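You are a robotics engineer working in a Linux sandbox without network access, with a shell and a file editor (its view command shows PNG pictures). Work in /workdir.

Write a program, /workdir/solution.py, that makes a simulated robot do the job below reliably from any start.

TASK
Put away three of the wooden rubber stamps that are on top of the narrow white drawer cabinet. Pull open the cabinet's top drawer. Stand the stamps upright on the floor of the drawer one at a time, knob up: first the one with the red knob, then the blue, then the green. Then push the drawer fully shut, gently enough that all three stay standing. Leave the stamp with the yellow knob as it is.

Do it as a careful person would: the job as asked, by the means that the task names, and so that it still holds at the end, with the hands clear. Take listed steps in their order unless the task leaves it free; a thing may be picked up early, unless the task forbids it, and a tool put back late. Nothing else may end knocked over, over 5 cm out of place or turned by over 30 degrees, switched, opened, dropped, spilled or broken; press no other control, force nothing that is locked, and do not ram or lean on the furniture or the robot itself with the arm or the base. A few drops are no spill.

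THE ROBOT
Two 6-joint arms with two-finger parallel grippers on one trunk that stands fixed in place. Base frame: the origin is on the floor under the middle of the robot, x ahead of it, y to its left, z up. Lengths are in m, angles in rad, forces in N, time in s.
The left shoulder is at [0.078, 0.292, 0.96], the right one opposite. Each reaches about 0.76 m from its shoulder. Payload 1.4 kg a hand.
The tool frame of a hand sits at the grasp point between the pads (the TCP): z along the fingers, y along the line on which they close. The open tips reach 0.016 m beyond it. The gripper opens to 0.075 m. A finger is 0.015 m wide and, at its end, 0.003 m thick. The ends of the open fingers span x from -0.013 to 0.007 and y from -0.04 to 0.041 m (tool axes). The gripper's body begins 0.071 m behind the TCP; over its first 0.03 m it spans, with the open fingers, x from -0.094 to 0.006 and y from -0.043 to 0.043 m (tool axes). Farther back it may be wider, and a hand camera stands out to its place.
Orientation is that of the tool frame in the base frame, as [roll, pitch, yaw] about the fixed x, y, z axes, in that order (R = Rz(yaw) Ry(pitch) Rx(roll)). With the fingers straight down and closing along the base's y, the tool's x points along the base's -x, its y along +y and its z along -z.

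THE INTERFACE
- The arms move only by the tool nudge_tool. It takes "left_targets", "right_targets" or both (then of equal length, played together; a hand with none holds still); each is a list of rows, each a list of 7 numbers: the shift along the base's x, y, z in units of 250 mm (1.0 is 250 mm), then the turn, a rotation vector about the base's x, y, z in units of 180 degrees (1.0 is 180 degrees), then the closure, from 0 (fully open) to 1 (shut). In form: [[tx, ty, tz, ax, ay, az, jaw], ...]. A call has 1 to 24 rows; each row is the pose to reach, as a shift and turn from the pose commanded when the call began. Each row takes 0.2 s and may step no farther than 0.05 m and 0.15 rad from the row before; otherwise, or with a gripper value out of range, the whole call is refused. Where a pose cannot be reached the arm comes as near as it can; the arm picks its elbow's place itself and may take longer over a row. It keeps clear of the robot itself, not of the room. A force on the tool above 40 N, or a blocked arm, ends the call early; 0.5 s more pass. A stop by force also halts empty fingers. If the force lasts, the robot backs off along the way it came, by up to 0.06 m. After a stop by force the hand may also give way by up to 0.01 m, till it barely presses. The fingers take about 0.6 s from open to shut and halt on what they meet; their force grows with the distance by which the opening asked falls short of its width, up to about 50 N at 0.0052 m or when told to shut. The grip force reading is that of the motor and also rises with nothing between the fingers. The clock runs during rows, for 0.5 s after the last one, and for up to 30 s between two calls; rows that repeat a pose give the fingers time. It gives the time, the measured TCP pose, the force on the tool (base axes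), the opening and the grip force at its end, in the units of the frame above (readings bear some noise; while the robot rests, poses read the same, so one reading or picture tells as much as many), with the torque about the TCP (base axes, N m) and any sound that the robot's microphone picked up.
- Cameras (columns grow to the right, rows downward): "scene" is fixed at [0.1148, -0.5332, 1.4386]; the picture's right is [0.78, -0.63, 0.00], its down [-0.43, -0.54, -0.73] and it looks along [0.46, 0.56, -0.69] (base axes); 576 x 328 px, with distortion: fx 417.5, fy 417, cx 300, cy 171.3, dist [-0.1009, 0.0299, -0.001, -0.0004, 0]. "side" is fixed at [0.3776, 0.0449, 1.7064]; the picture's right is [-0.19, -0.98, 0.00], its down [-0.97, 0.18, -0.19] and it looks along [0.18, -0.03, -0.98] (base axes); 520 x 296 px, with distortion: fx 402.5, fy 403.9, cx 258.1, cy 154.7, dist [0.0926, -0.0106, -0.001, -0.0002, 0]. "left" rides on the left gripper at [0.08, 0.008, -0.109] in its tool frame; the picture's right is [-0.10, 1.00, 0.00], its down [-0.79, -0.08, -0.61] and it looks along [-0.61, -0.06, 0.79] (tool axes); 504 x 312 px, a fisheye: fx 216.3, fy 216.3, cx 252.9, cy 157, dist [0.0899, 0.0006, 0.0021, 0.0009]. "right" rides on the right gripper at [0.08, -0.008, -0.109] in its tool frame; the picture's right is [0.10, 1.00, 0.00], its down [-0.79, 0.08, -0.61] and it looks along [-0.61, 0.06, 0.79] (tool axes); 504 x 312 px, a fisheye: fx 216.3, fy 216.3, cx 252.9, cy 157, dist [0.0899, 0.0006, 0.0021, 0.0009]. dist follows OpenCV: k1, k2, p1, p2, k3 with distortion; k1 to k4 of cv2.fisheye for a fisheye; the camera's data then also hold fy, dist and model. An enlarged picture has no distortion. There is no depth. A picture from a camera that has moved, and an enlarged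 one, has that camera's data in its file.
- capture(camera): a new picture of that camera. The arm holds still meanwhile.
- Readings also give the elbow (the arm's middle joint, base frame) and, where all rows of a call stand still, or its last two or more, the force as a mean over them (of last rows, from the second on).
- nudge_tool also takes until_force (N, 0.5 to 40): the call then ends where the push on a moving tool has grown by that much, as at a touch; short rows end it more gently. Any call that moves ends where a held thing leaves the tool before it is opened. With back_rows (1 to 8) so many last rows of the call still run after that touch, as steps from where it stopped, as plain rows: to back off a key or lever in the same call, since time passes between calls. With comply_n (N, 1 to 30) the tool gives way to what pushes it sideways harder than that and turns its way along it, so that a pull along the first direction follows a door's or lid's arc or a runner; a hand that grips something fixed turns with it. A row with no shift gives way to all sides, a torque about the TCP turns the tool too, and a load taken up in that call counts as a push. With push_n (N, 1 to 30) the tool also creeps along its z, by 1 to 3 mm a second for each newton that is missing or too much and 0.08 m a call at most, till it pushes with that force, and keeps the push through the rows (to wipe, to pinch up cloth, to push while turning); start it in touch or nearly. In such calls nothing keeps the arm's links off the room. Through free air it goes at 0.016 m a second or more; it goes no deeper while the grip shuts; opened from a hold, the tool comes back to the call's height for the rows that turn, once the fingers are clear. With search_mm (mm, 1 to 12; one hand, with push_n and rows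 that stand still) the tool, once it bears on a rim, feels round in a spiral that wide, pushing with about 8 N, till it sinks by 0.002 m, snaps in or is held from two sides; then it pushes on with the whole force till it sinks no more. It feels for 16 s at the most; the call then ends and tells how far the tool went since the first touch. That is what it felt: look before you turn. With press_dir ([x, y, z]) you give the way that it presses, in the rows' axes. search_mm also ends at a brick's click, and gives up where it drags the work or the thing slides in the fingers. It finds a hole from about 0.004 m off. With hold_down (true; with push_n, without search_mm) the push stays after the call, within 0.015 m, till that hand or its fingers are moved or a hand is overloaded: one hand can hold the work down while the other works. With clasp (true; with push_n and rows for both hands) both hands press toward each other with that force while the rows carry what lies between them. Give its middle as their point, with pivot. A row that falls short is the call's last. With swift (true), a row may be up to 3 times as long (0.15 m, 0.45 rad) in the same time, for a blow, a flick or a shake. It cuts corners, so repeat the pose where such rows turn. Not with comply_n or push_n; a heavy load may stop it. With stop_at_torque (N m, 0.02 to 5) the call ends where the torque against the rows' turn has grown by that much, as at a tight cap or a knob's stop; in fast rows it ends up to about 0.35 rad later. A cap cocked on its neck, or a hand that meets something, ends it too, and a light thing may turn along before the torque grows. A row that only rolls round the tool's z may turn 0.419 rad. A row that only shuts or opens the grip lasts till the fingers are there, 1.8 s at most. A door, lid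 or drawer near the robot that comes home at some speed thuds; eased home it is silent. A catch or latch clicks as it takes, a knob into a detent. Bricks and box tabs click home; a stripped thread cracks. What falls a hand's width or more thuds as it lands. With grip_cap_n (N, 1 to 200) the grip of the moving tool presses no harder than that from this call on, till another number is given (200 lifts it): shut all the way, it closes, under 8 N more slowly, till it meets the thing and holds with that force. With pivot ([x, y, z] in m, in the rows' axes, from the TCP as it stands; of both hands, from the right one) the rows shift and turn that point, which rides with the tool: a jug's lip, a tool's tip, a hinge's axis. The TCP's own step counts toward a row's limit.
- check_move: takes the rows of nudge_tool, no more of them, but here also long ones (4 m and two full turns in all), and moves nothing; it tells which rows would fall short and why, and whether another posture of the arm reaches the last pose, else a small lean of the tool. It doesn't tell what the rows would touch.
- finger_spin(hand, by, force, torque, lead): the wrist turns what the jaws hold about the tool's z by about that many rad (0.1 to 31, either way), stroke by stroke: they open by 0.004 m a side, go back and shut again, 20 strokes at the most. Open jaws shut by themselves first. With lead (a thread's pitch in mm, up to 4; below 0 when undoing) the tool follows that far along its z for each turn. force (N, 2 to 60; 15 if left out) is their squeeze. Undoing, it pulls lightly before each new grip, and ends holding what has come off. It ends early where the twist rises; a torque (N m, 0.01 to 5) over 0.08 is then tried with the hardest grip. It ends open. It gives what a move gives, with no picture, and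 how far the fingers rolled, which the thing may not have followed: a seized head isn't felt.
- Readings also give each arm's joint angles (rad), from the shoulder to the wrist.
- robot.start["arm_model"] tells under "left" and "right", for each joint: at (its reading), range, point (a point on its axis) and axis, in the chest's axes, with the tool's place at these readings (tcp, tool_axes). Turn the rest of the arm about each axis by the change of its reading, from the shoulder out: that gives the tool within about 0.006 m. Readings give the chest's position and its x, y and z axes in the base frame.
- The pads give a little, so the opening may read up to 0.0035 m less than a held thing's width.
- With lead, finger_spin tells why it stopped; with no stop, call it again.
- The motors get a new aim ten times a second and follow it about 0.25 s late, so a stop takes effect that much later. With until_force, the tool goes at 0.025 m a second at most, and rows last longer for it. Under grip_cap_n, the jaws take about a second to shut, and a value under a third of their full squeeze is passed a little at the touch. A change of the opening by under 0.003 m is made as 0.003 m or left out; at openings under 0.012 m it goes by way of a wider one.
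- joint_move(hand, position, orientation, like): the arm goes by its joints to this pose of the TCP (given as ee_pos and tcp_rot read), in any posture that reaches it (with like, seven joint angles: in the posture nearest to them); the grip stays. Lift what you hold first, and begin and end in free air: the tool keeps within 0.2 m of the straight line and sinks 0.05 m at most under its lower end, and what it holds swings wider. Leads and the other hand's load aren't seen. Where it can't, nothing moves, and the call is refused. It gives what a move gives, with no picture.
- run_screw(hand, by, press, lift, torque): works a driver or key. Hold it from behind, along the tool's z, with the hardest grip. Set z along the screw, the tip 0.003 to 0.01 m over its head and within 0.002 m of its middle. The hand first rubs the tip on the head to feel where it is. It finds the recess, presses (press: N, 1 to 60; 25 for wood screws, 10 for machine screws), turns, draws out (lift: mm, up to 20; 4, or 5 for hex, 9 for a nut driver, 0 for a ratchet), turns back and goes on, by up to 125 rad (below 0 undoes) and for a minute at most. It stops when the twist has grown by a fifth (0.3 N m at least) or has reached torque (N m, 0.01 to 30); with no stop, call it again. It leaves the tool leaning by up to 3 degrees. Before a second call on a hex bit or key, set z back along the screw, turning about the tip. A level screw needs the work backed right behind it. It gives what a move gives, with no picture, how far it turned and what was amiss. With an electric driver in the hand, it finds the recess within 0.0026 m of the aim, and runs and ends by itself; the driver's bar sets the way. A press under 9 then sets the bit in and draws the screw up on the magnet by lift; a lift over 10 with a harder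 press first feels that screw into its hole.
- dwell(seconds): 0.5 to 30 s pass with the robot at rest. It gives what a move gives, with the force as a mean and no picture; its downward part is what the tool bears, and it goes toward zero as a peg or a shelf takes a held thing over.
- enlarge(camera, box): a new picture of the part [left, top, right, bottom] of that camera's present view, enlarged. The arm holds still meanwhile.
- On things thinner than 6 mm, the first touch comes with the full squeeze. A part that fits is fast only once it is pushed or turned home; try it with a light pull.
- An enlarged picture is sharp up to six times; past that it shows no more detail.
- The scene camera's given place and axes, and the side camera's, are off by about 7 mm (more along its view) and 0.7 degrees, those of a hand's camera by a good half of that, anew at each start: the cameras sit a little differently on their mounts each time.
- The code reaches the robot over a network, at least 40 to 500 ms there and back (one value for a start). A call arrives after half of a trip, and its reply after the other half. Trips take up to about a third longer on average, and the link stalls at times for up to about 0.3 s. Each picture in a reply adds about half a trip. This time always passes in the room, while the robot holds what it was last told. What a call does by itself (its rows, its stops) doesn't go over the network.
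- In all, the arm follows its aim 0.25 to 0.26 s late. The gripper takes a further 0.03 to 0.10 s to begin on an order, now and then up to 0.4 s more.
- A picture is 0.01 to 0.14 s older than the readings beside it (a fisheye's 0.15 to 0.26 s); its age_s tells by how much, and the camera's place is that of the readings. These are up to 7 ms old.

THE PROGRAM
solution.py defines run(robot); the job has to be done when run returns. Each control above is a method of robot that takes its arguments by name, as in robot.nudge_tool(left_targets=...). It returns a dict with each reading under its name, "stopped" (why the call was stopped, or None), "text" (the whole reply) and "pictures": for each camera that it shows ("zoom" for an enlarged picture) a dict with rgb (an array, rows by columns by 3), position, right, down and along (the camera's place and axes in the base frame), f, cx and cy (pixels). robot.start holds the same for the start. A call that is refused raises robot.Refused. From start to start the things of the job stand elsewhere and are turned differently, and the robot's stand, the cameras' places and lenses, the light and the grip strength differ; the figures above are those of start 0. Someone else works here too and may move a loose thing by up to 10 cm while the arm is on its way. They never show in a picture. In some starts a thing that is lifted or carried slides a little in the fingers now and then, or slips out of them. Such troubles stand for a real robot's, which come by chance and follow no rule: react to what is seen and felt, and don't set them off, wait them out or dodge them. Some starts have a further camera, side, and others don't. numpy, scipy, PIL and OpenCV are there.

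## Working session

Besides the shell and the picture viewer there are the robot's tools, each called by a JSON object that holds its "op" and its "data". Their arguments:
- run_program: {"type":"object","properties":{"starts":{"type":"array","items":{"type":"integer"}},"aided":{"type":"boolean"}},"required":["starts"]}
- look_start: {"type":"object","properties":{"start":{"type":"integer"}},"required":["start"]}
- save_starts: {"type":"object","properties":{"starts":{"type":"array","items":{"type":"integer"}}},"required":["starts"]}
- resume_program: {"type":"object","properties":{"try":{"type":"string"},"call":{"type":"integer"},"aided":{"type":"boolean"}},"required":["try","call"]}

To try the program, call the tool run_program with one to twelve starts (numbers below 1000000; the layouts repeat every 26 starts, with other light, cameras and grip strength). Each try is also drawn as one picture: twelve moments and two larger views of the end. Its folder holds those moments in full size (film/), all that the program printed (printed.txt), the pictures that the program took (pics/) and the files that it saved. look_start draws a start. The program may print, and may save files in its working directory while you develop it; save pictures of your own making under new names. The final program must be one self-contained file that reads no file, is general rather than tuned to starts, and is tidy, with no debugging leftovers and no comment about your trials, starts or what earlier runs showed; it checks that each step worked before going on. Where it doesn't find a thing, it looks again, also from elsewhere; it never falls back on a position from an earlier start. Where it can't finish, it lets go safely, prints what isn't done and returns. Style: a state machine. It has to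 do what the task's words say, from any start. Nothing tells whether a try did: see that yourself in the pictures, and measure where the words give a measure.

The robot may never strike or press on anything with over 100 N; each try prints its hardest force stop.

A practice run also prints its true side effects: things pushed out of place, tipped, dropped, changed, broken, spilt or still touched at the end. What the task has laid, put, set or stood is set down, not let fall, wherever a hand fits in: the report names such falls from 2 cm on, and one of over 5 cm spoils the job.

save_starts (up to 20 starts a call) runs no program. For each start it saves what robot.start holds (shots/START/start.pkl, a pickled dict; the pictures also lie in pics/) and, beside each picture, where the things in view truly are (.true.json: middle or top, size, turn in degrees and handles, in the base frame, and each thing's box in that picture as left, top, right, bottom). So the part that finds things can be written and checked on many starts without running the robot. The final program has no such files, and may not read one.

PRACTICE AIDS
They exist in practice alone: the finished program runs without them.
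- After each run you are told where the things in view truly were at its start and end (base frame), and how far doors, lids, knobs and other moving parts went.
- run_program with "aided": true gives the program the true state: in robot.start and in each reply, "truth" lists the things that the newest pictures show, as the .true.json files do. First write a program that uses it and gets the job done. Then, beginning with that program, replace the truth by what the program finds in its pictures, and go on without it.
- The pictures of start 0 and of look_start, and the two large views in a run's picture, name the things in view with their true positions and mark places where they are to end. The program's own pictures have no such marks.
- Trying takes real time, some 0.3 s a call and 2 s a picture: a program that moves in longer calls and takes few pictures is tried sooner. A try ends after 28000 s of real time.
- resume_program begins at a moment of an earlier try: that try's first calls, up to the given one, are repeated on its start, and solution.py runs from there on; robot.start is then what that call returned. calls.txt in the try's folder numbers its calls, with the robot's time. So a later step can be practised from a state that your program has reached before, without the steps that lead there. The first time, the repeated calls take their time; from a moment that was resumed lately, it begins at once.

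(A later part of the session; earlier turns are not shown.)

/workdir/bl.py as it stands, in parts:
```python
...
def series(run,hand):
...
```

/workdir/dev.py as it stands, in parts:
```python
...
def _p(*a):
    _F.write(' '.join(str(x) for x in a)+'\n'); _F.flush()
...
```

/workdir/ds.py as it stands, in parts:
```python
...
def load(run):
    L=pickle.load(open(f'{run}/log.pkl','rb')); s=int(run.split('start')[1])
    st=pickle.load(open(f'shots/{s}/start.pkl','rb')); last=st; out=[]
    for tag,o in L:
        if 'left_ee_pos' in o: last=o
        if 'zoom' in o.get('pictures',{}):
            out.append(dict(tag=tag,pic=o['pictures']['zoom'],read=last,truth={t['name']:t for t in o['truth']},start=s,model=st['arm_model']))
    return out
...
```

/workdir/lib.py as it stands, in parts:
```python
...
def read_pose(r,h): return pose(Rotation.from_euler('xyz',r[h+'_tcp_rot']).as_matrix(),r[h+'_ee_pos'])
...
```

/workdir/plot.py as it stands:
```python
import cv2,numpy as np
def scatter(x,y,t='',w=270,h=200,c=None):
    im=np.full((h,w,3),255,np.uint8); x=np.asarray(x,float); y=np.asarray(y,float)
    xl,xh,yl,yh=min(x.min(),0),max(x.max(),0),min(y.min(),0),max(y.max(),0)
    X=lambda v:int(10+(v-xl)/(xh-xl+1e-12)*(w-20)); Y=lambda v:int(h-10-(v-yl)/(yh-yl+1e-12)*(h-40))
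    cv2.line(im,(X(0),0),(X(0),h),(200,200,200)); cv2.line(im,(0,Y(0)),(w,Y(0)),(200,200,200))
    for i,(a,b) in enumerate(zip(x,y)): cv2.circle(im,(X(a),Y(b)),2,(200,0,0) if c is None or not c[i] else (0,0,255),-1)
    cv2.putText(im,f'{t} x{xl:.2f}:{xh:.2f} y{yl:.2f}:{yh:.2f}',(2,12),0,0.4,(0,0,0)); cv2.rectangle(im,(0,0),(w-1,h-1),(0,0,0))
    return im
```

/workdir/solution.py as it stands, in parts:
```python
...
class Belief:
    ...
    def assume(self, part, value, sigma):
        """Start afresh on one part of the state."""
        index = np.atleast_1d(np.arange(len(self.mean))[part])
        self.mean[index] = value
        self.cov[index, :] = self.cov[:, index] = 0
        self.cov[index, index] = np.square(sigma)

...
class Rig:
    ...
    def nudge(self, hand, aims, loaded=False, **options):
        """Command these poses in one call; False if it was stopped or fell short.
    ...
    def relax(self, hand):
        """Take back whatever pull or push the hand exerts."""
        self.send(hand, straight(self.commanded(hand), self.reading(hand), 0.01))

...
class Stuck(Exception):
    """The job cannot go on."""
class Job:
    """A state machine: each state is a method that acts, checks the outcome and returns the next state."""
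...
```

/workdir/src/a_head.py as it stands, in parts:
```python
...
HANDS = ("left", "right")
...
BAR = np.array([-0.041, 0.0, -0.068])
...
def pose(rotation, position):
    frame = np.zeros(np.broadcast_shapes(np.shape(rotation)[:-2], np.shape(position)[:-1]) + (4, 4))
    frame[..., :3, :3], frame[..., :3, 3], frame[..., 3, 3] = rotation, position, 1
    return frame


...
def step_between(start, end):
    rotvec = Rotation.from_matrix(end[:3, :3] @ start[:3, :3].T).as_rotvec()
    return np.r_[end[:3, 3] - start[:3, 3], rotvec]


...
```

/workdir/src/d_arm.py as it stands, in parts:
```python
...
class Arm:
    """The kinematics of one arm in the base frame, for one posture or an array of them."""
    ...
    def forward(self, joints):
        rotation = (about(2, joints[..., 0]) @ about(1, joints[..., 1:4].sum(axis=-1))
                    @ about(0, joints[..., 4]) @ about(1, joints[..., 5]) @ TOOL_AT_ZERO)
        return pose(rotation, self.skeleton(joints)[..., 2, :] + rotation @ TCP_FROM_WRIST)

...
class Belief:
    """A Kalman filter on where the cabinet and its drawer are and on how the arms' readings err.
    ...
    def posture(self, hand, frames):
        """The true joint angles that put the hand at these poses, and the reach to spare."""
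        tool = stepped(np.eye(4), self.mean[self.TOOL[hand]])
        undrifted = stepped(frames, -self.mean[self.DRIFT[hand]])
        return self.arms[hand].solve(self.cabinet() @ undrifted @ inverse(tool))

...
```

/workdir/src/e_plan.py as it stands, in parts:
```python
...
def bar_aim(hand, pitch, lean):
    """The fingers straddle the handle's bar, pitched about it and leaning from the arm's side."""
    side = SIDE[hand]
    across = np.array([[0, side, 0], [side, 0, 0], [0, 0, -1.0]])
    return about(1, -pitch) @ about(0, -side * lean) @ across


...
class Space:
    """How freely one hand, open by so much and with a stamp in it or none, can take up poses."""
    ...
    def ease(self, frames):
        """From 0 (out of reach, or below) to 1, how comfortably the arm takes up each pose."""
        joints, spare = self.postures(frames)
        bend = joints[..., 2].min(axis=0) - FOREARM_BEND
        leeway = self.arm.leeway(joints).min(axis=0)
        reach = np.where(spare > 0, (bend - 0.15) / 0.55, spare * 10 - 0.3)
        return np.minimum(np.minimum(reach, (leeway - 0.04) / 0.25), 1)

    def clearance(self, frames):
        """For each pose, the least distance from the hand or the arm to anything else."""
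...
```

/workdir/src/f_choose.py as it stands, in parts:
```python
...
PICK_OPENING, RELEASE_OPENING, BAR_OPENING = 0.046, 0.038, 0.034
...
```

```bash
cd /workdir; grep -n "" runs/013_start19/log.txt | cut -c1-200 | sed -n 1,75p; cat lib.py; cat bl2.py | head -40
```

```text
1:== find_cabinet red None 
2:   3 t2.1 l n5 d[-14.7 136.0 37.5] at[-268.5 300.1 330.7] F[ 2 -1 -1] w0.075   
3:   4 t3.5 r n4 d[62.9 113.9 -39.8] at[-179.2 -80.0 278.3] F[-7 -5 -1] w0.075   
4:   5 LOOK r ok=True sup0.95 n290 ch[51.3 45.4 -2.7 0.0] [-1.9  0.5 -1.1] slide0.000
5:== find_stamps red right 
6:   6 t14.2 r n7 d[151.9 67.0 -130.9] at[-28.5 -20.1 144.4] F[-13  -7   2] w0.075   
7:      miss [-1.3 0.1 0.8] [ 0.1 -0.  -0. ]
8:   7 LOOK r ok=True sup0.95 n328 ch[1.5 6.4 2.2 0.0] [0.2 0.5 0.4] slide0.000
9:   seen b:[64.4 -26.1 45.5] ax[-0.  0.  1.] m0.96 s2.3 g:[72.6 -116.8 45.6] ax[-0. -0.  1.] m0.96 s2.4 r:[43.4 39.3 45.4] ax[ 0. -0.  1.] m0.97 s2.3 y:[163.6 -0.1 45.4] ax[0. 0. 1.] m0.89 s3.3
10:== take_handle red right Haul(hand='right', lean=np.float64(0.5061454830783556), pitches=[np.float64(0.5235987755982988), np.float64(0.20943951023931956)], width=np.float64(0.2700000000000001))
11:   8 t16.5 r n2 d[0.0 0.0 0.0] at[-25.2 -12.5 146.7] F[-6 -4  2] w0.0341 c102  
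12:   9 t20.0 r n14 d[-33.0 -5.9 -147.4] at[-58.4 -20.0 -4.6] F[-1 -1  3] w0.0341 c33  
13:      miss [-1.1 -1.9 -2.2] [-0.   0.1 -0.1]
14:   10 LOOK r ok=True sup0.72 n280 ch[3.1 0.8 1.5 0.0] [-0.3  0.3 -0.1] slide0.000
15:   11 t21.7 r n3 d[7.0 11.8 -38.3] at[-46.6 -8.5 -40.7] F[-8 -5  7] w0.0341 c21  
16:      miss [1.4 -0.7 -0.9] [ 0.2 -0.3 -0.2]
17:   12 LOOK r ok=True sup0.69 n265 ch[2.5 -0.4 0.9 0.0] [ 0.1 -0.2 -0.1] slide0.000
18:   13 t23.6 r n4 d[3.0 8.7 -29.9] at[-42.2 0.2 -69.8] F[-6 -4  6] w0.0341 c17  
19:      miss [-1.2 0.2 -1.8] [-0.1 -0.1  0.1]
20:   14 t25.2 r n2 d[0.0 0.0 0.0] at[-40.3 1.3 -68.8] F[1 0 2] w0.0118 c25 {'grip_cap_n': 50} 
21:== pull_drawer red right 
22:   15 t26.4 r n3 d[-4.5 4.4 13.5] at[-41.1 2.2 -67.3] F[ 13   7 -16] w0.0118 c25  
23:   16 t27.8 r n3 d[-10.8 -1.6 0.8] at[-40.5 1.6 -67.7] F[-1  0 -2] w0.0118 c23  STOP stopped in row 3 (right hand): the force on the tool passed its limit at 40 N (the readings are from after the s
24:== release_handle red right 
25:   17 t28.6 r n1 d[-0.0 -0.0 0.0] at[-40.5 1.5 -67.6] F[ 0 -2 -2] w0.0118 c24  
26:   18 t29.8 r n2 d[0.0 0.0 0.0] at[-43.7 -0.6 -70.8] F[ 2  1 -3] w0.0338 c18  
27:   19 t31.4 r n5 d[-13.4 -15.9 61.8] at[-61.2 -15.2 -14.5] F[ 6  4 -6] w0.0338 c36  
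28:      miss [-2.0 1.7 0.7] [-0.5  0.7  0.1]
29:== gauge_drawer red right 
30:   20 LOOK r ok=True sup0.65 n321 ch[-0.4 -0.5 -1.0 -7.0] [-0.1  0.2  0. ] slide-0.002
31:== take_handle red right Haul(hand='right', lean=np.float64(0.5061454830783556), pitches=[np.float64(0.5235987755982988), np.float64(0.20943951023931956)], width=np.float64(0.2700000000000001))
32:   21 t32.7 r n1 d[8.0 0.0 17.6] at[-56.4 -16.3 1.1] F[ 3  2 -5] w0.0338 c31  
33:      miss [0.9 1.8 3.5] [ 0.1 -0.2 -0. ]
34:   22 LOOK r ok=True sup0.73 n280 ch[-1.1 0.4 -0.3 0.0] [-0.  0.  0.] slide0.000
35:   23 t34.3 r n3 d[1.6 5.9 -53.1] at[-47.1 -5.3 -35.5] F[-7 -5  6] w0.0338 c22  
36:   24 t35.1 r n1 d[0.6 -2.7 -3.6] at[-47.3 -7.8 -37.9] F[-4 -2  4] w0.0338 c22  
37:      miss [0.7 -0.0 1.9] [0.1 0.1 0.2]
38:   25 LOOK r ok=True sup0.63 n264 ch[0.9 0.6 0.5 0.0] [ 0.1 -0.1 -0. ] slide0.000
39:   26 t36.9 r n4 d[3.5 5.9 -32.2] at[-41.5 -1.5 -69.1] F[-5 -4  7] w0.0338 c16  
40:      miss [-0.5 -1.5 -1.1] [ 0.2  0.1 -0.2]
41:   27 t38.5 r n2 d[0.0 0.0 0.0] at[-41.4 -1.6 -69.2] F[-4 -2  4] w0.0121 c26 {'grip_cap_n': 50} 
42:== pull_drawer red right 
43:   28 t39.7 r n3 d[-5.2 6.4 14.7] at[-42.9 -0.2 -67.3] F[ 16   8 -18] w0.0121 c27  
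44:   29 t40.9 r n3 d[-10.6 1.1 0.8] at[-44.8 0.4 -67.3] F[ 20  10 -21] w0.0121 c27  
45:   30 t42.2 r n3 d[-10.9 0.0 1.2] at[-43.1 -0.3 -67.9] F[ 2  0 -3] w0.0121 c23  STOP stopped in row 3 (right hand): the force on the tool passed its limit at 40 N (the readings are from after the s
46:== release_handle red right 
47:   31 t43.0 r n1 d[0.0 0.0 0.0] at[-43.0 -0.5 -67.9] F[ 3  0 -4] w0.0121 c25  
48:   32 t44.6 r n2 d[0.0 0.0 0.0] at[-42.5 -1.1 -68.0] F[ 2  0 -1] w0.0341 c15  
49:   33 t46.2 r n5 d[-12.4 -16.1 62.3] at[-64.1 -18.2 -13.4] F[ 5  2 -5] w0.0341 c38  
50:      miss [-5.9 -0.8 -0.9] [-0.8  1.8 -0.3]
51:== gauge_drawer red right 
52:   34 LOOK r ok=True sup0.67 n320 ch[0.5 -0.3 -0.9 -7.2] [-0.1  0.2  0.1] slide-0.002
53:== take_handle red right Haul(hand='right', lean=np.float64(0.5061454830783556), pitches=[np.float64(0.5235987755982988), np.float64(0.20943951023931956)], width=np.float64(0.2700000000000001))
54:   35 t47.5 r n1 d[10.6 3.5 19.1] at[-54.7 -15.5 4.8] F[ 3  2 -5] w0.0341 c29  
55:      miss [2.6 2.6 7.2] [ 0.4 -0.4 -0.2]
56:   36 LOOK r ok=True sup0.73 n282 ch[-0.8 0.2 -0.3 0.0] [-0. -0. -0.] slide0.000
57:   37 t49.3 r n4 d[2.5 5.9 -52.3] at[-44.3 -4.7 -32.1] F[-5 -3  5] w0.0341 c19  
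58:   38 t50.1 r n1 d[-2.3 -3.3 -7.0] at[-47.0 -6.7 -38.3] F[-4 -3  3] w0.0341 c22  
59:      miss [1.0 1.1 1.6] [ 0.  -0.2 -0. ]
60:   39 LOOK r ok=True sup0.63 n266 ch[1.9 -0.1 0.7 0.0] [ 0.1 -0.1 -0.1] slide0.000
61:   40 t52.0 r n4 d[2.4 7.5 -31.1] at[-41.4 -0.7 -68.3] F[-5 -4  5] w0.0341 c16  
62:      miss [-0.4 -0.7 -0.3] [-0.   0.1  0.1]
63:   41 t53.5 r n2 d[0.0 0.0 0.0] at[-41.3 -0.8 -68.3] F[-4 -2  5] w0.0121 c25 {'grip_cap_n': 50} 
64:== pull_drawer red right 
65:   42 t54.8 r n3 d[-5.4 5.4 13.8] at[-42.1 0.2 -66.8] F[ 13   6 -13] w0.0121 c26  
66:   43 t56.0 r n3 d[-10.6 0.7 0.3] at[-44.4 0.8 -66.5] F[ 20  10 -20] w0.0121 c27  
67:   44 t57.2 r n3 d[-10.3 -1.1 0.6] at[-42.1 -0.4 -67.4] F[ 0 -1 -2] w0.0121 c23  STOP stopped in row 3 (right hand): the force on the tool passed its limit at 40 N (the readings are from after the 
68:== release_handle red right 
69:   45 t58.0 r n1 d[0.0 -0.0 0.0] at[-42.0 -0.6 -67.4] F[ 0 -1 -4] w0.0121 c25  
70:   46 t59.2 r n2 d[0.0 0.0 0.0] at[-49.3 -3.7 -73.0] F[ 1  0 -3] w0.0341 c23  
71:   47 t60.8 r n5 d[-12.5 -13.3 63.1] at[-62.8 -15.4 -10.9] F[ 4  4 -5] w0.0341 c37  
72:      miss [1.2 3.9 6.1] [ 0.4 -0.2 -0.1]
73:== gauge_drawer red right 
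74:   48 LOOK r ok=True sup0.69 n321 ch[0.1 -0.8 -0.8 -7.2] [-0.   0.2  0. ] slide-0.002
75:== take_handle red right Haul(hand='right', lean=np.float64(0.5061454830783556), pitches=[np.float64(0.5235987755982988), np.float64(0.20943951023931956)], width=np.float64(0.2700000000000001))
import glob
exec(''.join(open(f).read() for f in sorted(glob.glob('/workdir/src/*.py'))))
np.set_printoptions(precision=4,suppress=True,linewidth=220)
def read_pose(r,h): return pose(Rotation.from_euler('xyz',r[h+'_tcp_rot']).as_matrix(),r[h+'_ee_pos'])
def nominal(h):
    s=SIDE[h]; rt=np.array([-s*0.0975,0.9952,0]); al=np.array([-0.6093,-s*0.0597,0.7907])
    return pose(Rotation.from_matrix(np.array([rt,np.cross(al,rt),al]).T).as_matrix(),[0.08,s*0.008,-0.109])
def draw(fit,txt=''):
    im=cv2.resize(np.clip(fit.picture.rgb,0,255).astype(np.uint8)[:,:,::-1],None,fx=2,fy=2)
    if hasattr(fit,'trace'):
        for p,t in zip(*fit.trace): cv2.circle(im,tuple(((p+.5)*2-.5).round().astype(int).tolist()),3,(0,255,0) if t>.5 else (0,0,255),-1)
    cv2.putText(im,txt,(5,40),0,1.4,(0,255,255),3)
    return im
from bl import *
for f in sorted(glob.glob('runs/011*')):
    run=f.split('/')[1]
    for hand in HANDS:
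        S=series(run,hand); S=[s for s in S if not 0.009<s['w']<0.015]
        if len(S)<15: continue
        e=np.degrees([s['e'] for s in S]); 
        d=np.degrees([s['path'][-1]-(s['path'][-3] if len(s['path'])>2 else s['qc0']) for s in S]); dq=np.degrees([s['dq'] for s in S])
        out=[]
        for j in range(6):
            k=(abs(d[:,j])>0.3)&(dq[:,j]*np.sign(d[:,j])>0.5)
            A=np.c_[np.sign(d[k,j]),np.ones(k.sum())]; x=np.linalg.lstsq(A,e[k,j],rcond=None)[0]
            out.append(f'{x[0]:.2f}{x[1]:+.1f}±{np.std(e[k,j]-A@x):.2f}')
        print(run,hand[0],len(S),*out)
```

```bash
cd /workdir; cat bl.py; sed -n 75,200p runs/013_start19/log.txt | grep -A8 "pull_drawer" | cut -c1-150 | tail -60
```

```text
from show import *
from plot import scatter
def series(run,hand):
    s=int(run.split('start')[1]); st=pickle.load(open(f'shots/{s}/start.pkl','rb'))
    arm=Arm(st['arm_model'][hand],st['chest position'])
    L=[o for k,o in pickle.load(open(f'runs/{run}/log.pkl','rb')) if k=='nudge']
    C=read_pose(st,hand); q0=arm.solve(C)[0]; out=[]
    for o in L:
        if o['hand']!=hand: continue
        if o['stopped'] or 'out of reach' in o['text']: break
        path=[arm.solve(stepped(C,s))[0] for s in o['steps']]
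        qc0=arm.solve(C)[0]
        C=stepped(C,o['steps'][-1]); R=read_pose(o,hand); q=arm.solve(R)[0]
        J=np.array([step_between(arm.forward(q),arm.forward(q+1e-6*e))/1e-6 for e in np.eye(6)]).T
        tau=J.T@np.r_[o[hand+'_wrist_force'],o[hand+'_ft_torque']]
        out.append(dict(n=o['n'],e=path[-1]-q,dq=q-q0,tau=tau,q=q,path=np.array(path),qc0=qc0,w=o[hand+'_gripper_width'])); q0=q
    return out
if __name__=='__main__':
    rows=[]
    for run in sys.argv[1:]:
        S=series(run,'left'); e=np.degrees([s['e'] for s in S]); dq=np.degrees([s['dq'] for s in S]); tau=np.array([s['tau'] for s in S])
        rows.append(np.hstack([scatter(np.arcsinh(dq[:,j]),e[:,j],'dq-e') for j in range(6)]))
        rows.append(np.hstack([scatter(tau[:,j],e[:,j],'tau-e') for j in range(6)]))
    cv2.imwrite('v/p.png',np.vstack(rows))
== pull_drawer red right 
   56 t69.5 r n3 d[-5.6 4.6 13.2] at[-41.7 1.4 -67.1] F[ 14   8 -16] w0.0118 c26  
   57 t70.8 r n3 d[-10.6 -0.5 0.7] at[-43.3 2.1 -66.7] F[ 21  12 -25] w0.0118 c26  
   58 t72.0 r n3 d[-10.5 -2.1 0.6] at[-41.4 1.1 -67.9] F[ 0 -1 -2] w0.0118 c23  STOP stopped in row 3 (right hand): the force on the tool passed its l
== release_handle red right 
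   59 t72.8 r n1 d[0.0 -0.0 -0.0] at[-41.3 1.0 -67.9] F[ 2  1 -6] w0.0118 c25  
   60 t74.4 r n2 d[0.0 0.0 0.0] at[-40.9 0.3 -68.1] F[1 0 0] w0.0338 c15  
   61 t76.0 r n5 d[-12.0 -15.9 62.3] at[-62.5 -16.9 -13.7] F[ 3  3 -5] w0.0338 c37  
      miss [-5.9 -0.9 -1.1] [-1.   1.7  0. ]
--
== pull_drawer red right 
   70 t84.4 r n3 d[-6.2 4.3 11.6] at[-42.3 1.2 -65.7] F[ 13   7 -15] w0.0118 c26  
   71 t85.6 r n3 d[-10.4 -0.4 -0.7] at[-43.5 1.8 -65.3] F[ 17   8 -20] w0.0118 c26  
   72 t86.9 r n3 d[-10.1 -2.0 -0.8] at[-41.6 0.5 -66.1] F[0 0 0] w0.0118 c23  STOP stopped in row 3 (right hand): the force on the tool passed its lim
== release_handle red right 
   73 t87.7 r n1 d[-0.0 -0.0 -0.0] at[-41.5 0.4 -66.0] F[-1 -1 -2] w0.0118 c25  
   74 t88.9 r n2 d[0.0 0.0 0.0] at[-46.7 -3.1 -70.6] F[ 5  2 -6] w0.0338 c21  
   75 t90.5 r n5 d[-12.7 -15.1 62.1] at[-62.6 -17.1 -10.5] F[ 5  4 -8] w0.0338 c37  
      miss [-0.8 1.8 4.2] [-0.1  0.2 -0.1]
--
== pull_drawer red right 
   84 t99.2 r n3 d[-7.0 3.8 11.2] at[-43.4 1.4 -65.7] F[ 11   6 -12] w0.0118 c27  
   85 t100.4 r n3 d[-10.6 -0.4 -0.9] at[-44.9 2.1 -65.4] F[ 17   9 -20] w0.0118 c27  
   86 t101.7 r n3 d[-10.4 -1.9 -0.8] at[-42.7 1.3 -66.1] F[-3 -2  0] w0.0118 c23  STOP stopped in row 3 (right hand): the force on the tool passed its
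== release_handle red right 
   87 t102.5 r n1 d[-0.0 -0.0 -0.0] at[-42.6 1.2 -66.0] F[-1 -1 -1] w0.0118 c25  
   88 t103.7 r n2 d[0.0 0.0 0.0] at[-48.2 -1.8 -70.9] F[ 0  0 -2] w0.0338 c22  
   89 t105.3 r n5 d[-13.0 -14.5 62.0] at[-63.1 -15.9 -12.7] F[ 5  4 -6] w0.0338 c38  
      miss [0.2 1.8 2.3] [-0.1  0.3  0. ]
--
== pull_drawer red right 
   98 t113.7 r n3 d[-5.4 5.8 12.7] at[-42.5 0.2 -66.4] F[ 14   5 -12] w0.0121 c26  
   99 t114.9 r n3 d[-10.2 0.4 -0.1] at[-44.2 0.8 -65.7] F[ 18  10 -21] w0.0121 c26  
   100 t116.2 r n3 d[-9.9 -1.3 -0.4] at[-42.0 -0.2 -66.9] F[-1 -1 -1] w0.0121 c22  STOP stopped in row 3 (right hand): the force on the tool passed it
== release_handle red right 
   101 t117.0 r n1 d[-0.0 0.0 -0.0] at[-41.9 -0.3 -66.9] F[ 0 -1 -2] w0.0121 c24  
   102 t118.2 r n2 d[0.0 0.0 0.0] at[-47.2 -2.6 -71.4] F[ 0  0 -2] w0.0341 c21  
   103 t119.6 r n4 d[-11.6 -13.1 62.9] at[-61.2 -15.6 -9.1] F[ 5  3 -6] w0.0341 c36  
      miss [1.0 2.6 6.4] [ 0.1  0.1 -0.1]
--
== pull_drawer red right 
   112 t128.2 r n3 d[-6.0 4.5 13.0] at[-42.7 1.8 -66.9] F[ 16   9 -17] w0.0121 c26  
   113 t129.6 r n3 d[-10.3 -1.3 0.5] at[-41.4 1.1 -67.9] F[-1 -2 -2] w0.0121 c23  STOP stopped in row 3 (right hand): the force on the tool passed its
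== release_handle red right 
   114 t130.4 r n1 d[-0.0 -0.0 -0.0] at[-41.3 1.0 -67.9] F[ 0 -1 -2] w0.0118 c25  
   115 t131.6 r n2 d[0.0 0.0 0.0] at[-46.2 -1.3 -71.9] F[ 3  1 -3] w0.0338 c20  
   116 t133.2 r n5 d[-13.1 -14.5 62.0] at[-59.8 -14.8 -13.7] F[ 4  4 -4] w0.0338 c34  
      miss [1.7 2.7 2.5] [ 0.   0.1 -0.2]
== gauge_drawer red right 
--
== pull_drawer red right 
   124 t141.3 r n3 d[-5.0 5.6 12.8] at[-42.1 1.2 -65.7] F[ 11   5 -13] w0.0118 c26  
   125 t142.5 r n3 d[-10.1 -0.8 -0.8] at[-43.8 1.8 -65.2] F[ 19  10 -22] w0.0118 c27  
   126 t143.8 r n3 d[-9.7 -2.5 -0.7] at[-42.2 0.5 -66.0] F[ 0 -1 -2] w0.0118 c23  STOP stopped in row 3 (right hand): the force on the tool passed its
== release_handle red right 
   127 t144.6 r n1 d[-0.0 -0.0 -0.0] at[-42.1 0.4 -66.0] F[ 0 -1 -3] w0.0118 c25  
   128 t145.8 r n2 d[0.0 0.0 0.0] at[-47.0 -2.9 -70.7] F[ 0  0 -1] w0.0338 c21  
```

```bash
cd /workdir; export OMP_NUM_THREADS=1; cat > k5.py <<'E'
from bl import *
A=[];B=[]
for f in sorted(glob.glob('runs/01[13]*')):
    run=f.split('/')[1]
    S=series(run,'right')
    e=np.array([s['e'] for s in S]); tau=np.array([s['tau'] for s in S])
    out=[]
    for j in range(6):
        M=np.c_[e[:,j],np.ones(len(e))]; x=np.linalg.lstsq(M,-tau[:,j],rcond=None)[0]
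        out.append(f'{x[0]:6.1f}{x[1]:+.2f}±{np.std(-tau[:,j]-M@x):.2f}')
    print(run,len(S),*out)
    for s in S:
        if 0.009<s['w']<0.015 and np.abs(s['e']).max()>np.radians(2): A.append(s['e']);B.append(-s['tau'])
A=np.array(A);B=np.array(B)
print(len(A)); print((A*B).sum(0)/(A*A).sum(0))
for a,b in list(zip(A,B))[::3]: print(np.degrees(a).round(1),b.round(2))
E
python3 k5.py
```

```text
011_start10 49   65.9+0.09±0.40   -5.0+0.21±1.03  109.0-0.27±1.00   21.0-0.43±0.82    7.1-0.08±0.25    7.9+0.03±0.12
011_start12 50   61.3+0.18±0.39   24.2+0.29±1.08   74.0+0.07±0.96   18.9-0.22±0.70   11.0-0.06±0.28    8.5+0.05±0.07
011_start13 45   61.1+0.12±0.42    9.5+0.32±1.23  111.5+0.06±1.00   20.6-0.35±0.97   10.2-0.08±0.29    8.9+0.05±0.11
011_start14 26   63.3+0.22±0.23  -62.8+0.85±1.09  111.0-0.33±1.00   26.6-0.44±0.84    7.6-0.14±0.19    9.4+0.05±0.09
011_start15 58   69.5+0.06±0.39   12.3+0.19±1.03  100.9+0.08±0.94   14.5-0.16±0.89    9.4-0.04±0.22    8.7+0.01±0.12
011_start16 47   41.7+0.07±0.40   14.9+0.36±0.89   65.4+0.19±1.17   19.2-0.16±0.79    8.4-0.09±0.27    9.2+0.03±0.10
011_start17 88   58.5+0.05±0.33   18.4+0.03±0.94  109.7-0.11±1.01   14.0-0.28±0.97    6.5-0.04±0.17   10.2+0.02±0.08
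011_start2 67   72.5+0.03±0.36    0.7+0.20±0.90   93.9+0.19±1.03   16.0-0.20±0.91    9.7-0.04±0.20    8.1+0.00±0.11
011_start6 44   59.1+0.09±0.42    9.3+0.34±0.95   84.3+0.21±0.96   14.0-0.07±0.80   10.3-0.07±0.28    8.9+0.03±0.12
011_start9 71   72.7-0.04±0.38   17.6+0.13±0.90   83.1+0.14±1.01   19.5-0.23±0.79   11.5-0.01±0.23   11.0-0.00±0.11
013_start0 56   48.5-0.04±0.35   65.0-0.09±0.89   50.1+0.07±0.90   18.6-0.26±0.69    9.3+0.02±0.22    9.1-0.02±0.07
013_start18 59   48.3+0.06±0.37   40.6-0.42±0.83   65.6+0.06±0.89    3.5-0.28±0.83    2.6-0.04±0.19   10.3+0.01±0.09
013_start19 8   68.0+0.05±0.19   60.6-0.66±0.91   72.3-1.09±1.20   30.0-1.05±0.96   -2.4-0.07±0.04    2.7+0.00±0.08
013_start21 5   43.7+0.20±0.16    0.9+0.37±0.14  124.3+0.90±0.73   14.2+0.09±0.67   -1.2-0.01±0.08    3.0-0.03±0.08
109
[ 71.5826 -11.6073  97.3923  15.7269  10.0042   9.2619]
[ 0.5 -0.5  1.2  3.2 -0.3 -2.8] [ 0.24  3.08  3.68  1.91  0.2  -0.19]
[ 2.8 -2.1  2.6  9.7  0.2 -2.9] [ 3.6   1.28  4.19  2.7  -0.16 -0.33]
[ 1.   0.7  0.5  3.3 -3.5  0.2] [ 1.25  0.97  0.59  0.35 -0.6   0.08]
[ 0.7 -1.   1.6  3.9  1.2 -2.2] [ 0.8   2.92  3.2   1.65  0.25 -0.25]
[ 1.3  0.   0.9  3.8 -3.1 -0.1] [ 1.59  0.57  1.7   0.87 -0.55 -0.03]
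[ 1.6 -1.   1.7  5.6  1.2 -2.2] [ 1.64  2.34  3.69  1.84  0.53 -0.27]
[ 1.4  0.7  0.7  3.2 -5.4 -0.4] [ 1.68  1.52  1.07  0.62 -0.87  0.02]
[ 0.4 -0.8  1.6  2.2  0.6 -0.5] [0.34 2.87 3.16 1.32 0.32 0.07]
[ 0.5 -0.8  1.1  3.7  0.  -1.6] [ 0.88  3.37  3.02  1.53 -0.04 -0.17]
[-0.3  0.8 -0.7 -0.6 -0.7 -3.4] [-0.22  0.41 -0.58 -0.08 -0.49 -0.55]
[ 1.4 -1.2  1.5  6.1  0.1 -3.7] [ 1.92  1.4   3.14  1.72 -0.13 -0.5 ]
[ 3.  -2.1  2.2 11.  -0.5 -3.1] [ 3.46  0.08  3.25  2.26 -0.16 -0.51]
[ 1.   0.7  1.   2.4 -4.4 -0.2] [ 1.67  1.2   1.32  0.73 -0.83  0.06]
[ 0.4 -0.9  1.8  2.1  0.9 -1.1] [ 0.38  1.81  2.62  0.91  0.23 -0.06]
[ 0.6 -0.9  1.   4.1  1.  -1.7] [ 0.27  1.3   2.47  1.29  0.45 -0.32]
[-0.2  0.6 -0.4 -0.6 -1.5 -3.1] [ 0.1   0.67 -0.56 -0.2  -0.52 -0.45]
[ 1.5 -1.   1.8  4.3  0.2  3.1] [2.03 2.01 3.27 1.61 0.04 0.66]
[ 0.8  0.7  0.5  2.4 -4.8  2.1] [ 0.95  1.77  1.59  0.77 -0.66  0.39]
[-0.4  0.7 -0.6 -0.9 -0.  -4.4] [ 0.02 -0.29 -1.28 -0.81 -0.32 -0.81]
[-0.7  1.6 -1.2 -3.   0.6 -7.1] [-0.68  1.83 -1.52 -0.95 -0.23 -1.18]
[ 1.3 -1.1  1.6  5.9  0.2 -3.8] [ 1.64  2.14  3.68  2.05 -0.04 -0.49]
[ 3.2 -2.4  2.5 12.  -0.4 -3.2] [ 4.14  0.32  3.8   2.51 -0.2  -0.48]
[ 1.3  0.7  1.   2.5 -3.9  0.1] [ 1.61  1.5   1.44  0.75 -0.79  0.09]
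[ 0.7 -1.1  2.   2.6  0.5 -2.3] [ 0.47  2.45  3.9   1.3   0.09 -0.22]
[ 0.8 -1.2  1.4  4.3  0.3 -2.8] [ 1.01  2.2   2.33  1.32 -0.11 -0.37]
[-0.1  0.4  0.1 -0.1 -1.  -2.6] [ 0.08  0.57  0.13  0.2  -0.37 -0.44]
[ 1.1 -1.8  2.   5.6 -0.1  2.6] [ 1.59 -0.2   3.33  1.5  -0.11  0.5 ]
[ 1.   0.5  0.7  2.6 -3.5  2.4] [ 1.21  1.66  1.34  0.67 -0.64  0.42]
[-0.3  1.1 -1.3 -1.4  0.1 -2.1] [-0.37  0.53 -1.06 -0.53  0.04 -0.4 ]
[-0.1  1.7 -1.9 -1.9  0.6 -5.4] [-0.71  1.69 -1.76 -1.07  0.14 -1.09]
[-0.2  0.8 -0.6 -0.2 -0.6 -2. ] [-0.25  0.14 -0.58 -0.2  -0.16 -0.36]
[-0.4  0.8 -1.   0.4 -0.6 -6.3] [-0.22  0.88 -0.15  0.1  -0.21 -1.04]
[-0.3  1.  -0.7  1.6  0.2 -6.1] [-1.09  1.29 -0.62  0.11  0.21 -1.02]
[ 0.5 -1.7  0.5  2.   0.4  1.4] [ 0.37 -2.04  0.55  0.34 -0.01  0.21]
[-0.3  0.8 -1.1 -1.5 -1.  -4.2] [-0.93  0.   -1.22 -0.48  0.05 -0.77]
[-0.1  0.3 -0.6 -0.9 -0.8 -4.7] [ 0.67 -1.13 -1.16 -0.63 -0.33 -0.88]
[ 0.7 -2.2  1.8  3.   0.1 -0.6] [ 0.95 -3.1   0.78  0.35 -0.07 -0.08]
```

```bash
cd /workdir; for r in runs/01[0-3]*; do echo $r $(grep -m1 "== take_handle" $r/log.txt | sed 's/np.float64//g' | grep -o "lean=.*" | sed -E 's/([0-9]\.[0-9]{2})[0-9]*/\1/g'); grep -m1 -A6 "== pull_drawer" $r/log.txt | grep -o "at\[[^]]*\] F\[[^]]*\]" | awk -F'[][]' '{split($2,a," "); if (a[1]>-120) printf "%s [%s]  ", a[1], $4}'; echo; done
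```

```text
runs/010_start0
-42.4 [14.5, 5.6, -3.9]  -50.6 [10.2, 4.7, -2.3]  -62.7 [7.9, 3.1, -2.3]  
runs/010_start11
-41.0 [10.7, 5.9, -2.0]  -42.5 [14.2, 7.3, -7.2]  -44.1 [19.3, 11.6, -15.7]  -49.4 [18.2, 8.5, -13.6]  -71.9 [5.3, 1.6, -0.4]  
runs/010_start2
-42.9 [4.2, 4.4, 0.4]  -44.3 [8.2, 5.0, -3.1]  -45.6 [11.7, 5.4, -6.5]  -47.3 [18.6, 8.4, -12.3]  -48.9 [15.3, 2.5, -9.9]  -51.2 [19.0, 5.5, -12.6]  
runs/010_start3
-42.7 [10.3, 8.0, -5.1]  -44.5 [15.9, 8.8, -10.2]  -46.3 [23.4, 11.7, -18.0]  -53.6 [17.8, 6.5, -11.3]  -76.5 [2.2, 0.8, 0.2]  
runs/010_start4
-43.5 [6.8, 6.0, -0.1]  -48.0 [11.3, 7.9, -4.9]  -55.3 [8.6, 3.1, -3.9]  
runs/010_start5
-40.6 [4.5, 4.6, 0.2]  -42.3 [10.0, 6.3, -2.4]  -44.1 [13.5, 6.4, -7.0]  -46.3 [16.5, 9.5, -9.5]  -63.3 [7.2, 2.3, 0.1]  
runs/010_start7
-44.2 [11.6, 8.1, -3.7]  -52.6 [11.7, 9.1, -6.7]  -63.1 [6.2, 2.9, -0.9]  
runs/010_start8
-44.6 [11.1, 10.7, -5.6]  -52.4 [14.1, 10.0, -8.6]  -63.0 [9.0, 7.7, -7.3]  
runs/011_start10
-41.9 [8.8, 7.1, -2.6]  -43.6 [12.3, 6.6, -5.4]  -45.4 [16.6, 8.6, -11.1]  -49.6 [17.2, 6.3, -11.3]  -77.7 [6.3, 2.2, -0.5]  
runs/011_start12
-45.7 [8.1, 7.4, -2.1]  -54.7 [9.1, 6.0, -3.3]  -67.2 [6.5, 4.8, -2.3]  -78.9 [6.4, 3.7, -1.5]  
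runs/011_start13
-43.0 [7.6, 7.1, -0.6]  -46.1 [13.4, 9.2, -7.4]  -53.4 [14.2, 7.4, -7.2]  -73.0 [3.5, -0.6, 0.4]  
runs/011_start14
-46.3 [10.4, 7.8, -3.9]  -55.5 [8.1, 4.6, -2.1]  -67.4 [5.4, 3.6, -0.4]  -80.1 [6.0, 3.7, 0.6]  
runs/011_start15
-42.2 [7.2, 6.2, -2.1]  -43.6 [10.6, 5.4, -6.2]  -45.8 [15.1, 6.8, -10.1]  -47.6 [20.0, 8.3, -14.7]  -57.2 [13.8, 4.2, -11.3]  -90.1 [5.5, 2.7, 0.7]  
runs/011_start16
-45.7 [10.2, 8.0, -5.5]  -55.7 [10.3, 7.1, -4.6]  -68.3 [6.6, 5.4, -2.8]  -80.1 [7.1, 5.8, -5.2]  
runs/011_start17
-42.2 [6.7, 2.3, 0.6]  -44.5 [11.9, 3.4, -4.3]  -58.0 [8.3, 1.5, -0.4]  -74.7 [4.2, 1.6, 0.5]  
runs/011_start2
-42.1 [7.6, 5.0, -0.2]  -43.5 [11.2, 6.7, -5.7]  -46.3 [12.4, 3.9, -5.3]  -47.6 [17.6, 8.0, -13.6]  -53.5 [17.0, 5.3, -12.7]  -86.9 [4.9, 1.9, 0.3]  
runs/011_start6
-45.6 [16.4, 13.0, -10.2]  -57.8 [8.8, 5.9, -4.7]  -69.7 [6.5, 5.6, -5.0]  -80.3 [4.9, 2.7, -1.1]  
runs/011_start9
-42.0 [9.1, 3.9, -0.9]  -43.9 [18.0, 8.4, -14.1]  -47.7 [20.2, 8.2, -13.9]  -71.3 [5.1, 1.5, 0.9]  
runs/012_start15
-41.9 [8.0, 6.2, -2.9]  -43.5 [11.6, 5.7, -7.4]  -45.8 [15.6, 6.1, -10.3]  -49.1 [18.4, 6.8, -13.0]  -75.8 [5.4, 2.0, -1.4]  
runs/013_start0 lean=(0.50), pitches=[(0.78), (0.47)], width=(0.27))
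-44.4 [ 19   8 -18]  -52.6 [ 16   6 -16]  -64.0 [ 6  2 -7]  -73.7 [ 7  2 -7]  
runs/013_start18 lean=(0.50), pitches=[(0.52), (0.15)], width=(0.27))
-44.3 [ 16   8 -18]  -52.3 [ 12   6 -16]  -70.6 [  6   4 -10]  -84.8 [ 6  4 -9]  
runs/013_start19 lean=(0.50), pitches=[(0.52), (0.20)], width=(0.27))
-41.1 [ 13   7 -16]  -40.5 [-1  0 -2]  -40.5 [ 0 -2 -2]  -43.7 [ 2  1 -3]  -61.2 [ 6  4 -6]  
runs/013_start21 lean=(0.62), pitches=[(0.78), (0.41)], width=(0.27))
-48.3 [ 15  10 -16]  -61.2 [ 8  5 -9]  -73.8 [ 6  4 -8]  
```

```bash
cd /workdir; export OMP_NUM_THREADS=1; cat show.py | head -30; cat > k6.py <<'E'
from show import *
K=np.array([80,80,80,10,10,10.])
for run in ['013_start19','013_start21','013_start0','013_start18']:
    s=int(run.split('start')[1]); st=pickle.load(open(f'shots/{s}/start.pkl','rb'))
    arms={h:Arm(st['arm_model'][h],st['chest position']) for h in HANDS}
    b=Belief(arms,{h:read_pose(st,h) for h in HANDS})
    P=[o for k,o in pickle.load(open(f'runs/{run}/log.pkl','rb')) if k=='pic']
    b.mean=P[5]['mean']; b.mean[4]=0
    print(run,b.mean[:4])
    arm=arms['right']
    for lean in (15,29):
      for pitch in (30,45,55,65,75):
        fr=pose(bar_aim('right',np.radians(pitch),np.radians(lean)),BAR)
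        q=b.posture('right',fr)[0]
        J=np.array([step_between(arm.forward(q),arm.forward(q+1e-6*e))/1e-6 for e in np.eye(6)]).T
        C=J@np.diag(1/K)@J.T
        idx=[0,1,2,3,5]
        S=np.linalg.inv(C[np.ix_(idx,idx)])
        F=S[:3,0]*0.01
        sp=Space(b,'right',BAR_OPENING,[],slide=0)
        print('  ',lean,pitch,np.degrees(q).round(0),F.round(1),'ratio %.2f'%(F[0]/np.linalg.norm(F)),'ease %.2f clear %.3f'%(sp.ease(fr),sp.clearance(fr)))
E
python3 k6.py
```

```text
import sys,pickle
from lib import *
def pics(run): return {p['n']:p for k,p in pickle.load(open(f'/workdir/runs/{run}/log.pkl','rb')) if k=='pic'}
def picture(p):
    P=Picture(dict(rgb=p['rgb'],f=p['f'],cx=p['centre'][0],cy=p['centre'][1])); P.hide_gripper(p['mount'],p['read'][p['hand']+'_gripper_width']); return P
def tile(ims,cols=3,w=520):
    ims=[cv2.resize(i,(w,w*i.shape[0]//i.shape[1]),interpolation=cv2.INTER_AREA) for i in ims]
    while len(ims)%cols: ims.append(ims[0]*0)
    return np.vstack([np.hstack(ims[i:i+cols]) for i in range(0,len(ims),cols)])
if __name__=='__main__':
    ims=[]
    for a in sys.argv[1:]:
        run,ns=a.split(':'); ps=pics(run)
        for n in ns.split(','):
            p=ps[int(n)]; P=picture(p); im=p['rgb'][:,:,::-1].copy()
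            im=cv2.resize(im,None,fx=2,fy=2)
            c=cv2.findContours(cv2.resize(P.hidden,None,fx=2,fy=2),cv2.RETR_LIST,cv2.CHAIN_APPROX_NONE)[0]; cv2.drawContours(im,c,-1,(255,0,255),1)
            if p.get('trace') is not None:
                for q,t in zip(*p['trace']): cv2.circle(im,tuple(((q+.5)*2-.5).round().astype(int).tolist()),2,(0,255,0) if t>.5 else (0,0,255),-1)
            cv2.putText(im,f'{run}:{n}',(5,30),0,1,(0,255,255),2); ims.append(im)
    cv2.imwrite('v/s.png',tile(ims,min(3,len(ims))))
013_start19 [0.5946 0.0336 0.6201 0.0077]
   15 30 [ 39. 101.  39.   7.  96. -57.] [ 9.2  7.4 -9.8] ratio 0.60 ease 0.53 clear 0.016
   15 45 [ 42.  99.  54. -19. 105. -61.] [ 37.1  32.3 -36.3] ratio 0.61 ease 1.00 clear 0.016
   15 55 [ 43. 103.  55. -33. 110. -65.] [ 39.7  33.4 -34.5] ratio 0.64 ease 0.86 clear 0.016
   15 65 [ 45. 111.  50. -44. 115. -71.] [ 20.9  15.8 -15.5] ratio 0.69 ease 0.36 clear 0.018
   15 75 [ 45. 123.  34. -51. 118. -78.] [12.3  7.9 -7.5] ratio 0.75 ease -0.48 clear 0.020
   29 30 [ 35.  95.  57. -12.  82. -60.] [ 10.9   7.8 -12.2] ratio 0.60 ease 1.00 clear 0.016
   29 45 [ 38.  97.  65. -34.  89. -65.] [ 31.6  22.4 -30.3] ratio 0.64 ease 1.00 clear 0.016
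   29 55 [ 39. 101.  65. -47.  94. -69.] [ 26.8  17.5 -22. ] ratio 0.69 ease 0.99 clear 0.016
   29 65 [ 40. 109.  60. -57.  98. -74.] [ 16.2   9.  -11. ] ratio 0.75 ease 0.50 clear 0.018
   29 75 [ 41. 118.  48. -64. 101. -80.] [10.6  4.7 -5.7] ratio 0.82 ease -0.19 clear 0.020
013_start21 [0.6401 0.045  0.6199 0.0191]
   15 30 [ 37. 111.  14.  22.  94. -59.] [ 8.3  6.1 -8. ] ratio 0.64 ease -0.57 clear 0.016
   15 45 [ 39. 117.  14.   4. 103. -63.] [ 60.2  50.9 -51.9] ratio 0.64 ease -0.35 clear 0.016
   15 55 [ 41. 121.  14.  -9. 108. -67.] [ 13013.4  11161.  -10151. ] ratio 0.65 ease -0.38 clear 0.016
   15 65 [ 42. 126.  14. -23. 112. -73.] [ 55.9  45.  -38.2] ratio 0.69 ease -0.69 clear 0.018
   15 75 [ 42. 130.  14. -38. 115. -79.] [17.5 12.  -9.9] ratio 0.75 ease -0.98 clear 0.020
   29 30 [ 33. 113.  14.  13.  80. -62.] [10.1  6.9 -9.8] ratio 0.64 ease -0.35 clear 0.016
   29 45 [ 35. 106.  40. -18.  87. -66.] [ 68.8  49.7 -61.4] ratio 0.66 ease 0.57 clear 0.016
   29 55 [ 37. 110.  42. -32.  91. -70.] [ 89.7  62.3 -70.3] ratio 0.69 ease 0.43 clear 0.016
   29 65 [ 38. 117.  35. -41.  95. -75.] [ 31.7  20.1 -20.9] ratio 0.74 ease -0.12 clear 0.018
   29 75 [ 38. 132.  14. -42.  97. -81.] [15.5  8.5 -8.1] ratio 0.80 ease -1.13 clear 0.020
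013_start0 [ 0.654  -0.0059  0.6206  0.0313]
   15 30 [ 32. 112.  14.  22.  91. -64.] [ 8.3  5.  -7.8] ratio 0.66 ease -0.41 clear 0.016
   15 45 [ 34. 105.  39. -11.  98. -68.] [ 49.2  33.4 -43.2] ratio 0.67 ease 0.45 clear 0.016
   15 55 [ 35. 107.  44. -26. 103. -71.] [104.2  69.9 -81.7] ratio 0.70 ease 0.45 clear 0.016
   15 65 [ 36. 114.  39. -38. 106. -76.] [ 38.5  24.  -25.8] ratio 0.74 ease -0.04 clear 0.018
   15 75 [ 37. 131.  14. -39. 109. -81.] [18.   9.9 -9.6] ratio 0.79 ease -1.20 clear 0.020
   29 30 [ 28. 104.  32.   5.  76. -67.] [ 9.8  5.4 -9.7] ratio 0.66 ease 0.24 clear 0.016
   29 45 [ 29. 101.  52. -24.  82. -71.] [ 47.2  26.7 -41.9] ratio 0.69 ease 0.85 clear 0.016
   29 55 [ 31. 105.  54. -38.  86. -74.] [ 58.9  31.7 -45.3] ratio 0.73 ease 0.65 clear 0.016
   29 65 [ 31. 111.  49. -49.  89. -78.] [ 27.6  13.4 -17.7] ratio 0.78 ease 0.18 clear 0.018
   29 75 [ 32. 123.  35. -54.  91. -82.] [14.7  6.1 -7.5] ratio 0.84 ease -0.60 clear 0.020
013_start18 [ 0.593   0.024   0.6201 -0.0127]
   15 30 [ 39.  99.  44.   4.  96. -56.] [ 9.2  7.1 -9.8] ratio 0.60 ease 0.69 clear 0.016
   15 45 [ 41.  98.  57. -20. 105. -60.] [ 34.   28.8 -33.4] ratio 0.61 ease 1.00 clear 0.016
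   15 55 [ 43. 102.  58. -34. 111. -65.] [ 35.8  29.4 -31.3] ratio 0.64 ease 0.93 clear 0.016
   15 65 [ 44. 110.  53. -46. 116. -71.] [ 19.9  14.7 -14.8] ratio 0.69 ease 0.43 clear 0.018
   15 75 [ 45. 121.  39. -53. 119. -78.] [12.   7.4 -7.3] ratio 0.76 ease -0.37 clear 0.020
   29 30 [ 35.  93.  60. -14.  82. -59.] [ 11.    7.6 -12.4] ratio 0.60 ease 1.00 clear 0.016
   29 45 [ 37.  96.  68. -36.  90. -64.] [ 29.5  20.3 -28.4] ratio 0.65 ease 1.00 clear 0.016
   29 55 [ 39. 101.  67. -48.  95. -68.] [ 24.9  15.7 -20.5] ratio 0.69 ease 1.00 clear 0.016
   29 65 [ 40. 108.  62. -58.  98. -74.] [ 15.6   8.3 -10.6] ratio 0.76 ease 0.55 clear 0.018
   29 75 [ 41. 118.  51. -65. 101. -80.] [10.4  4.3 -5.6] ratio 0.83 ease -0.13 clear 0.020
```

```bash
cd /workdir; cat x_pivot.py | head -30; cat mk.sh; cat > x_pull.py <<'E'
STIFFNESS = np.array([80, 80, 80, 10, 10, 10.0])
def bear(self, hand, force):
    arm, joints = self.arms[hand], self.joints(hand)
    levers = (arm.forward(joints + 1e-5*np.eye(6))[:, :3, 3] - arm.forward(joints)[:3, 3]) / 1e-5
    lag = levers @ force / STIFFNESS
    shares = np.linspace(0,1,4)[1:,None]
    aims = arm.forward(joints + self.lag[hand] + shares*(lag - self.lag[hand]))
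    return self.nudge(hand, aims, loaded=True)
def pull_drawer(self):
    rig=self.rig
    for f in range(6,37,3):
        ok=bear(rig,self.hand,f*np.array([-1,-0.2,0.3]))
        self.belief.assume(Belief.SLIDE, BAR[0] + self.bar_offset[0] - self.rig.pose(self.hand)[0, 3], 0.01)
        _p('   bear',f,np.degrees(rig.lag[self.hand]).round(1),rig.readings[self.hand+'_ft_torque'],self.belief.slide,rig.readings.get('heard'))
        if not ok or self.belief.slide>0.02: break
    rig.relax(self.hand)
    raise Stuck('experiment')
Job.pull_drawer=pull_drawer
E
cat src/*.py dev.py x_pull.py > solution.py
```

```text
def _carry(job):
    rig,hand=job.rig,job.hand
    here=rig.pose(hand); rig.move(hand,shifted(here,[0,0,0.03]),0.02)
    here=rig.pose(hand); rig.picture(hand)
    goal=pose(here[:3,:3]@about(1,np.radians(-50)),here[:3,3]); 
    print('tilt',np.degrees(np.arccos(-here[2,2])),np.degrees(np.arccos(-goal[2,2])))
    rig.move(hand,goal,0.03); rig.picture(hand)
    for f in (5,3,2,1.5,1):
        rig.nudge(hand,np.zeros((6,6)),grip_cap_n=f); rig.picture(hand); print(f,rig.opening(hand),rig.readings[hand+'_finger_force'])
    for k in range(2):
        rig.nudge(hand,np.array([[0,0,0.01*s,0,0,0] for s in (1,0,1,0,1,0,0)]),grip_cap_n=1); rig.picture(hand); print(rig.opening(hand))
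    return None
Job.carry=_carry
cd /workdir; cat src/*.py dev.py > solution.py; python3 -c "import ast;ast.parse(open('solution.py').read())"
```

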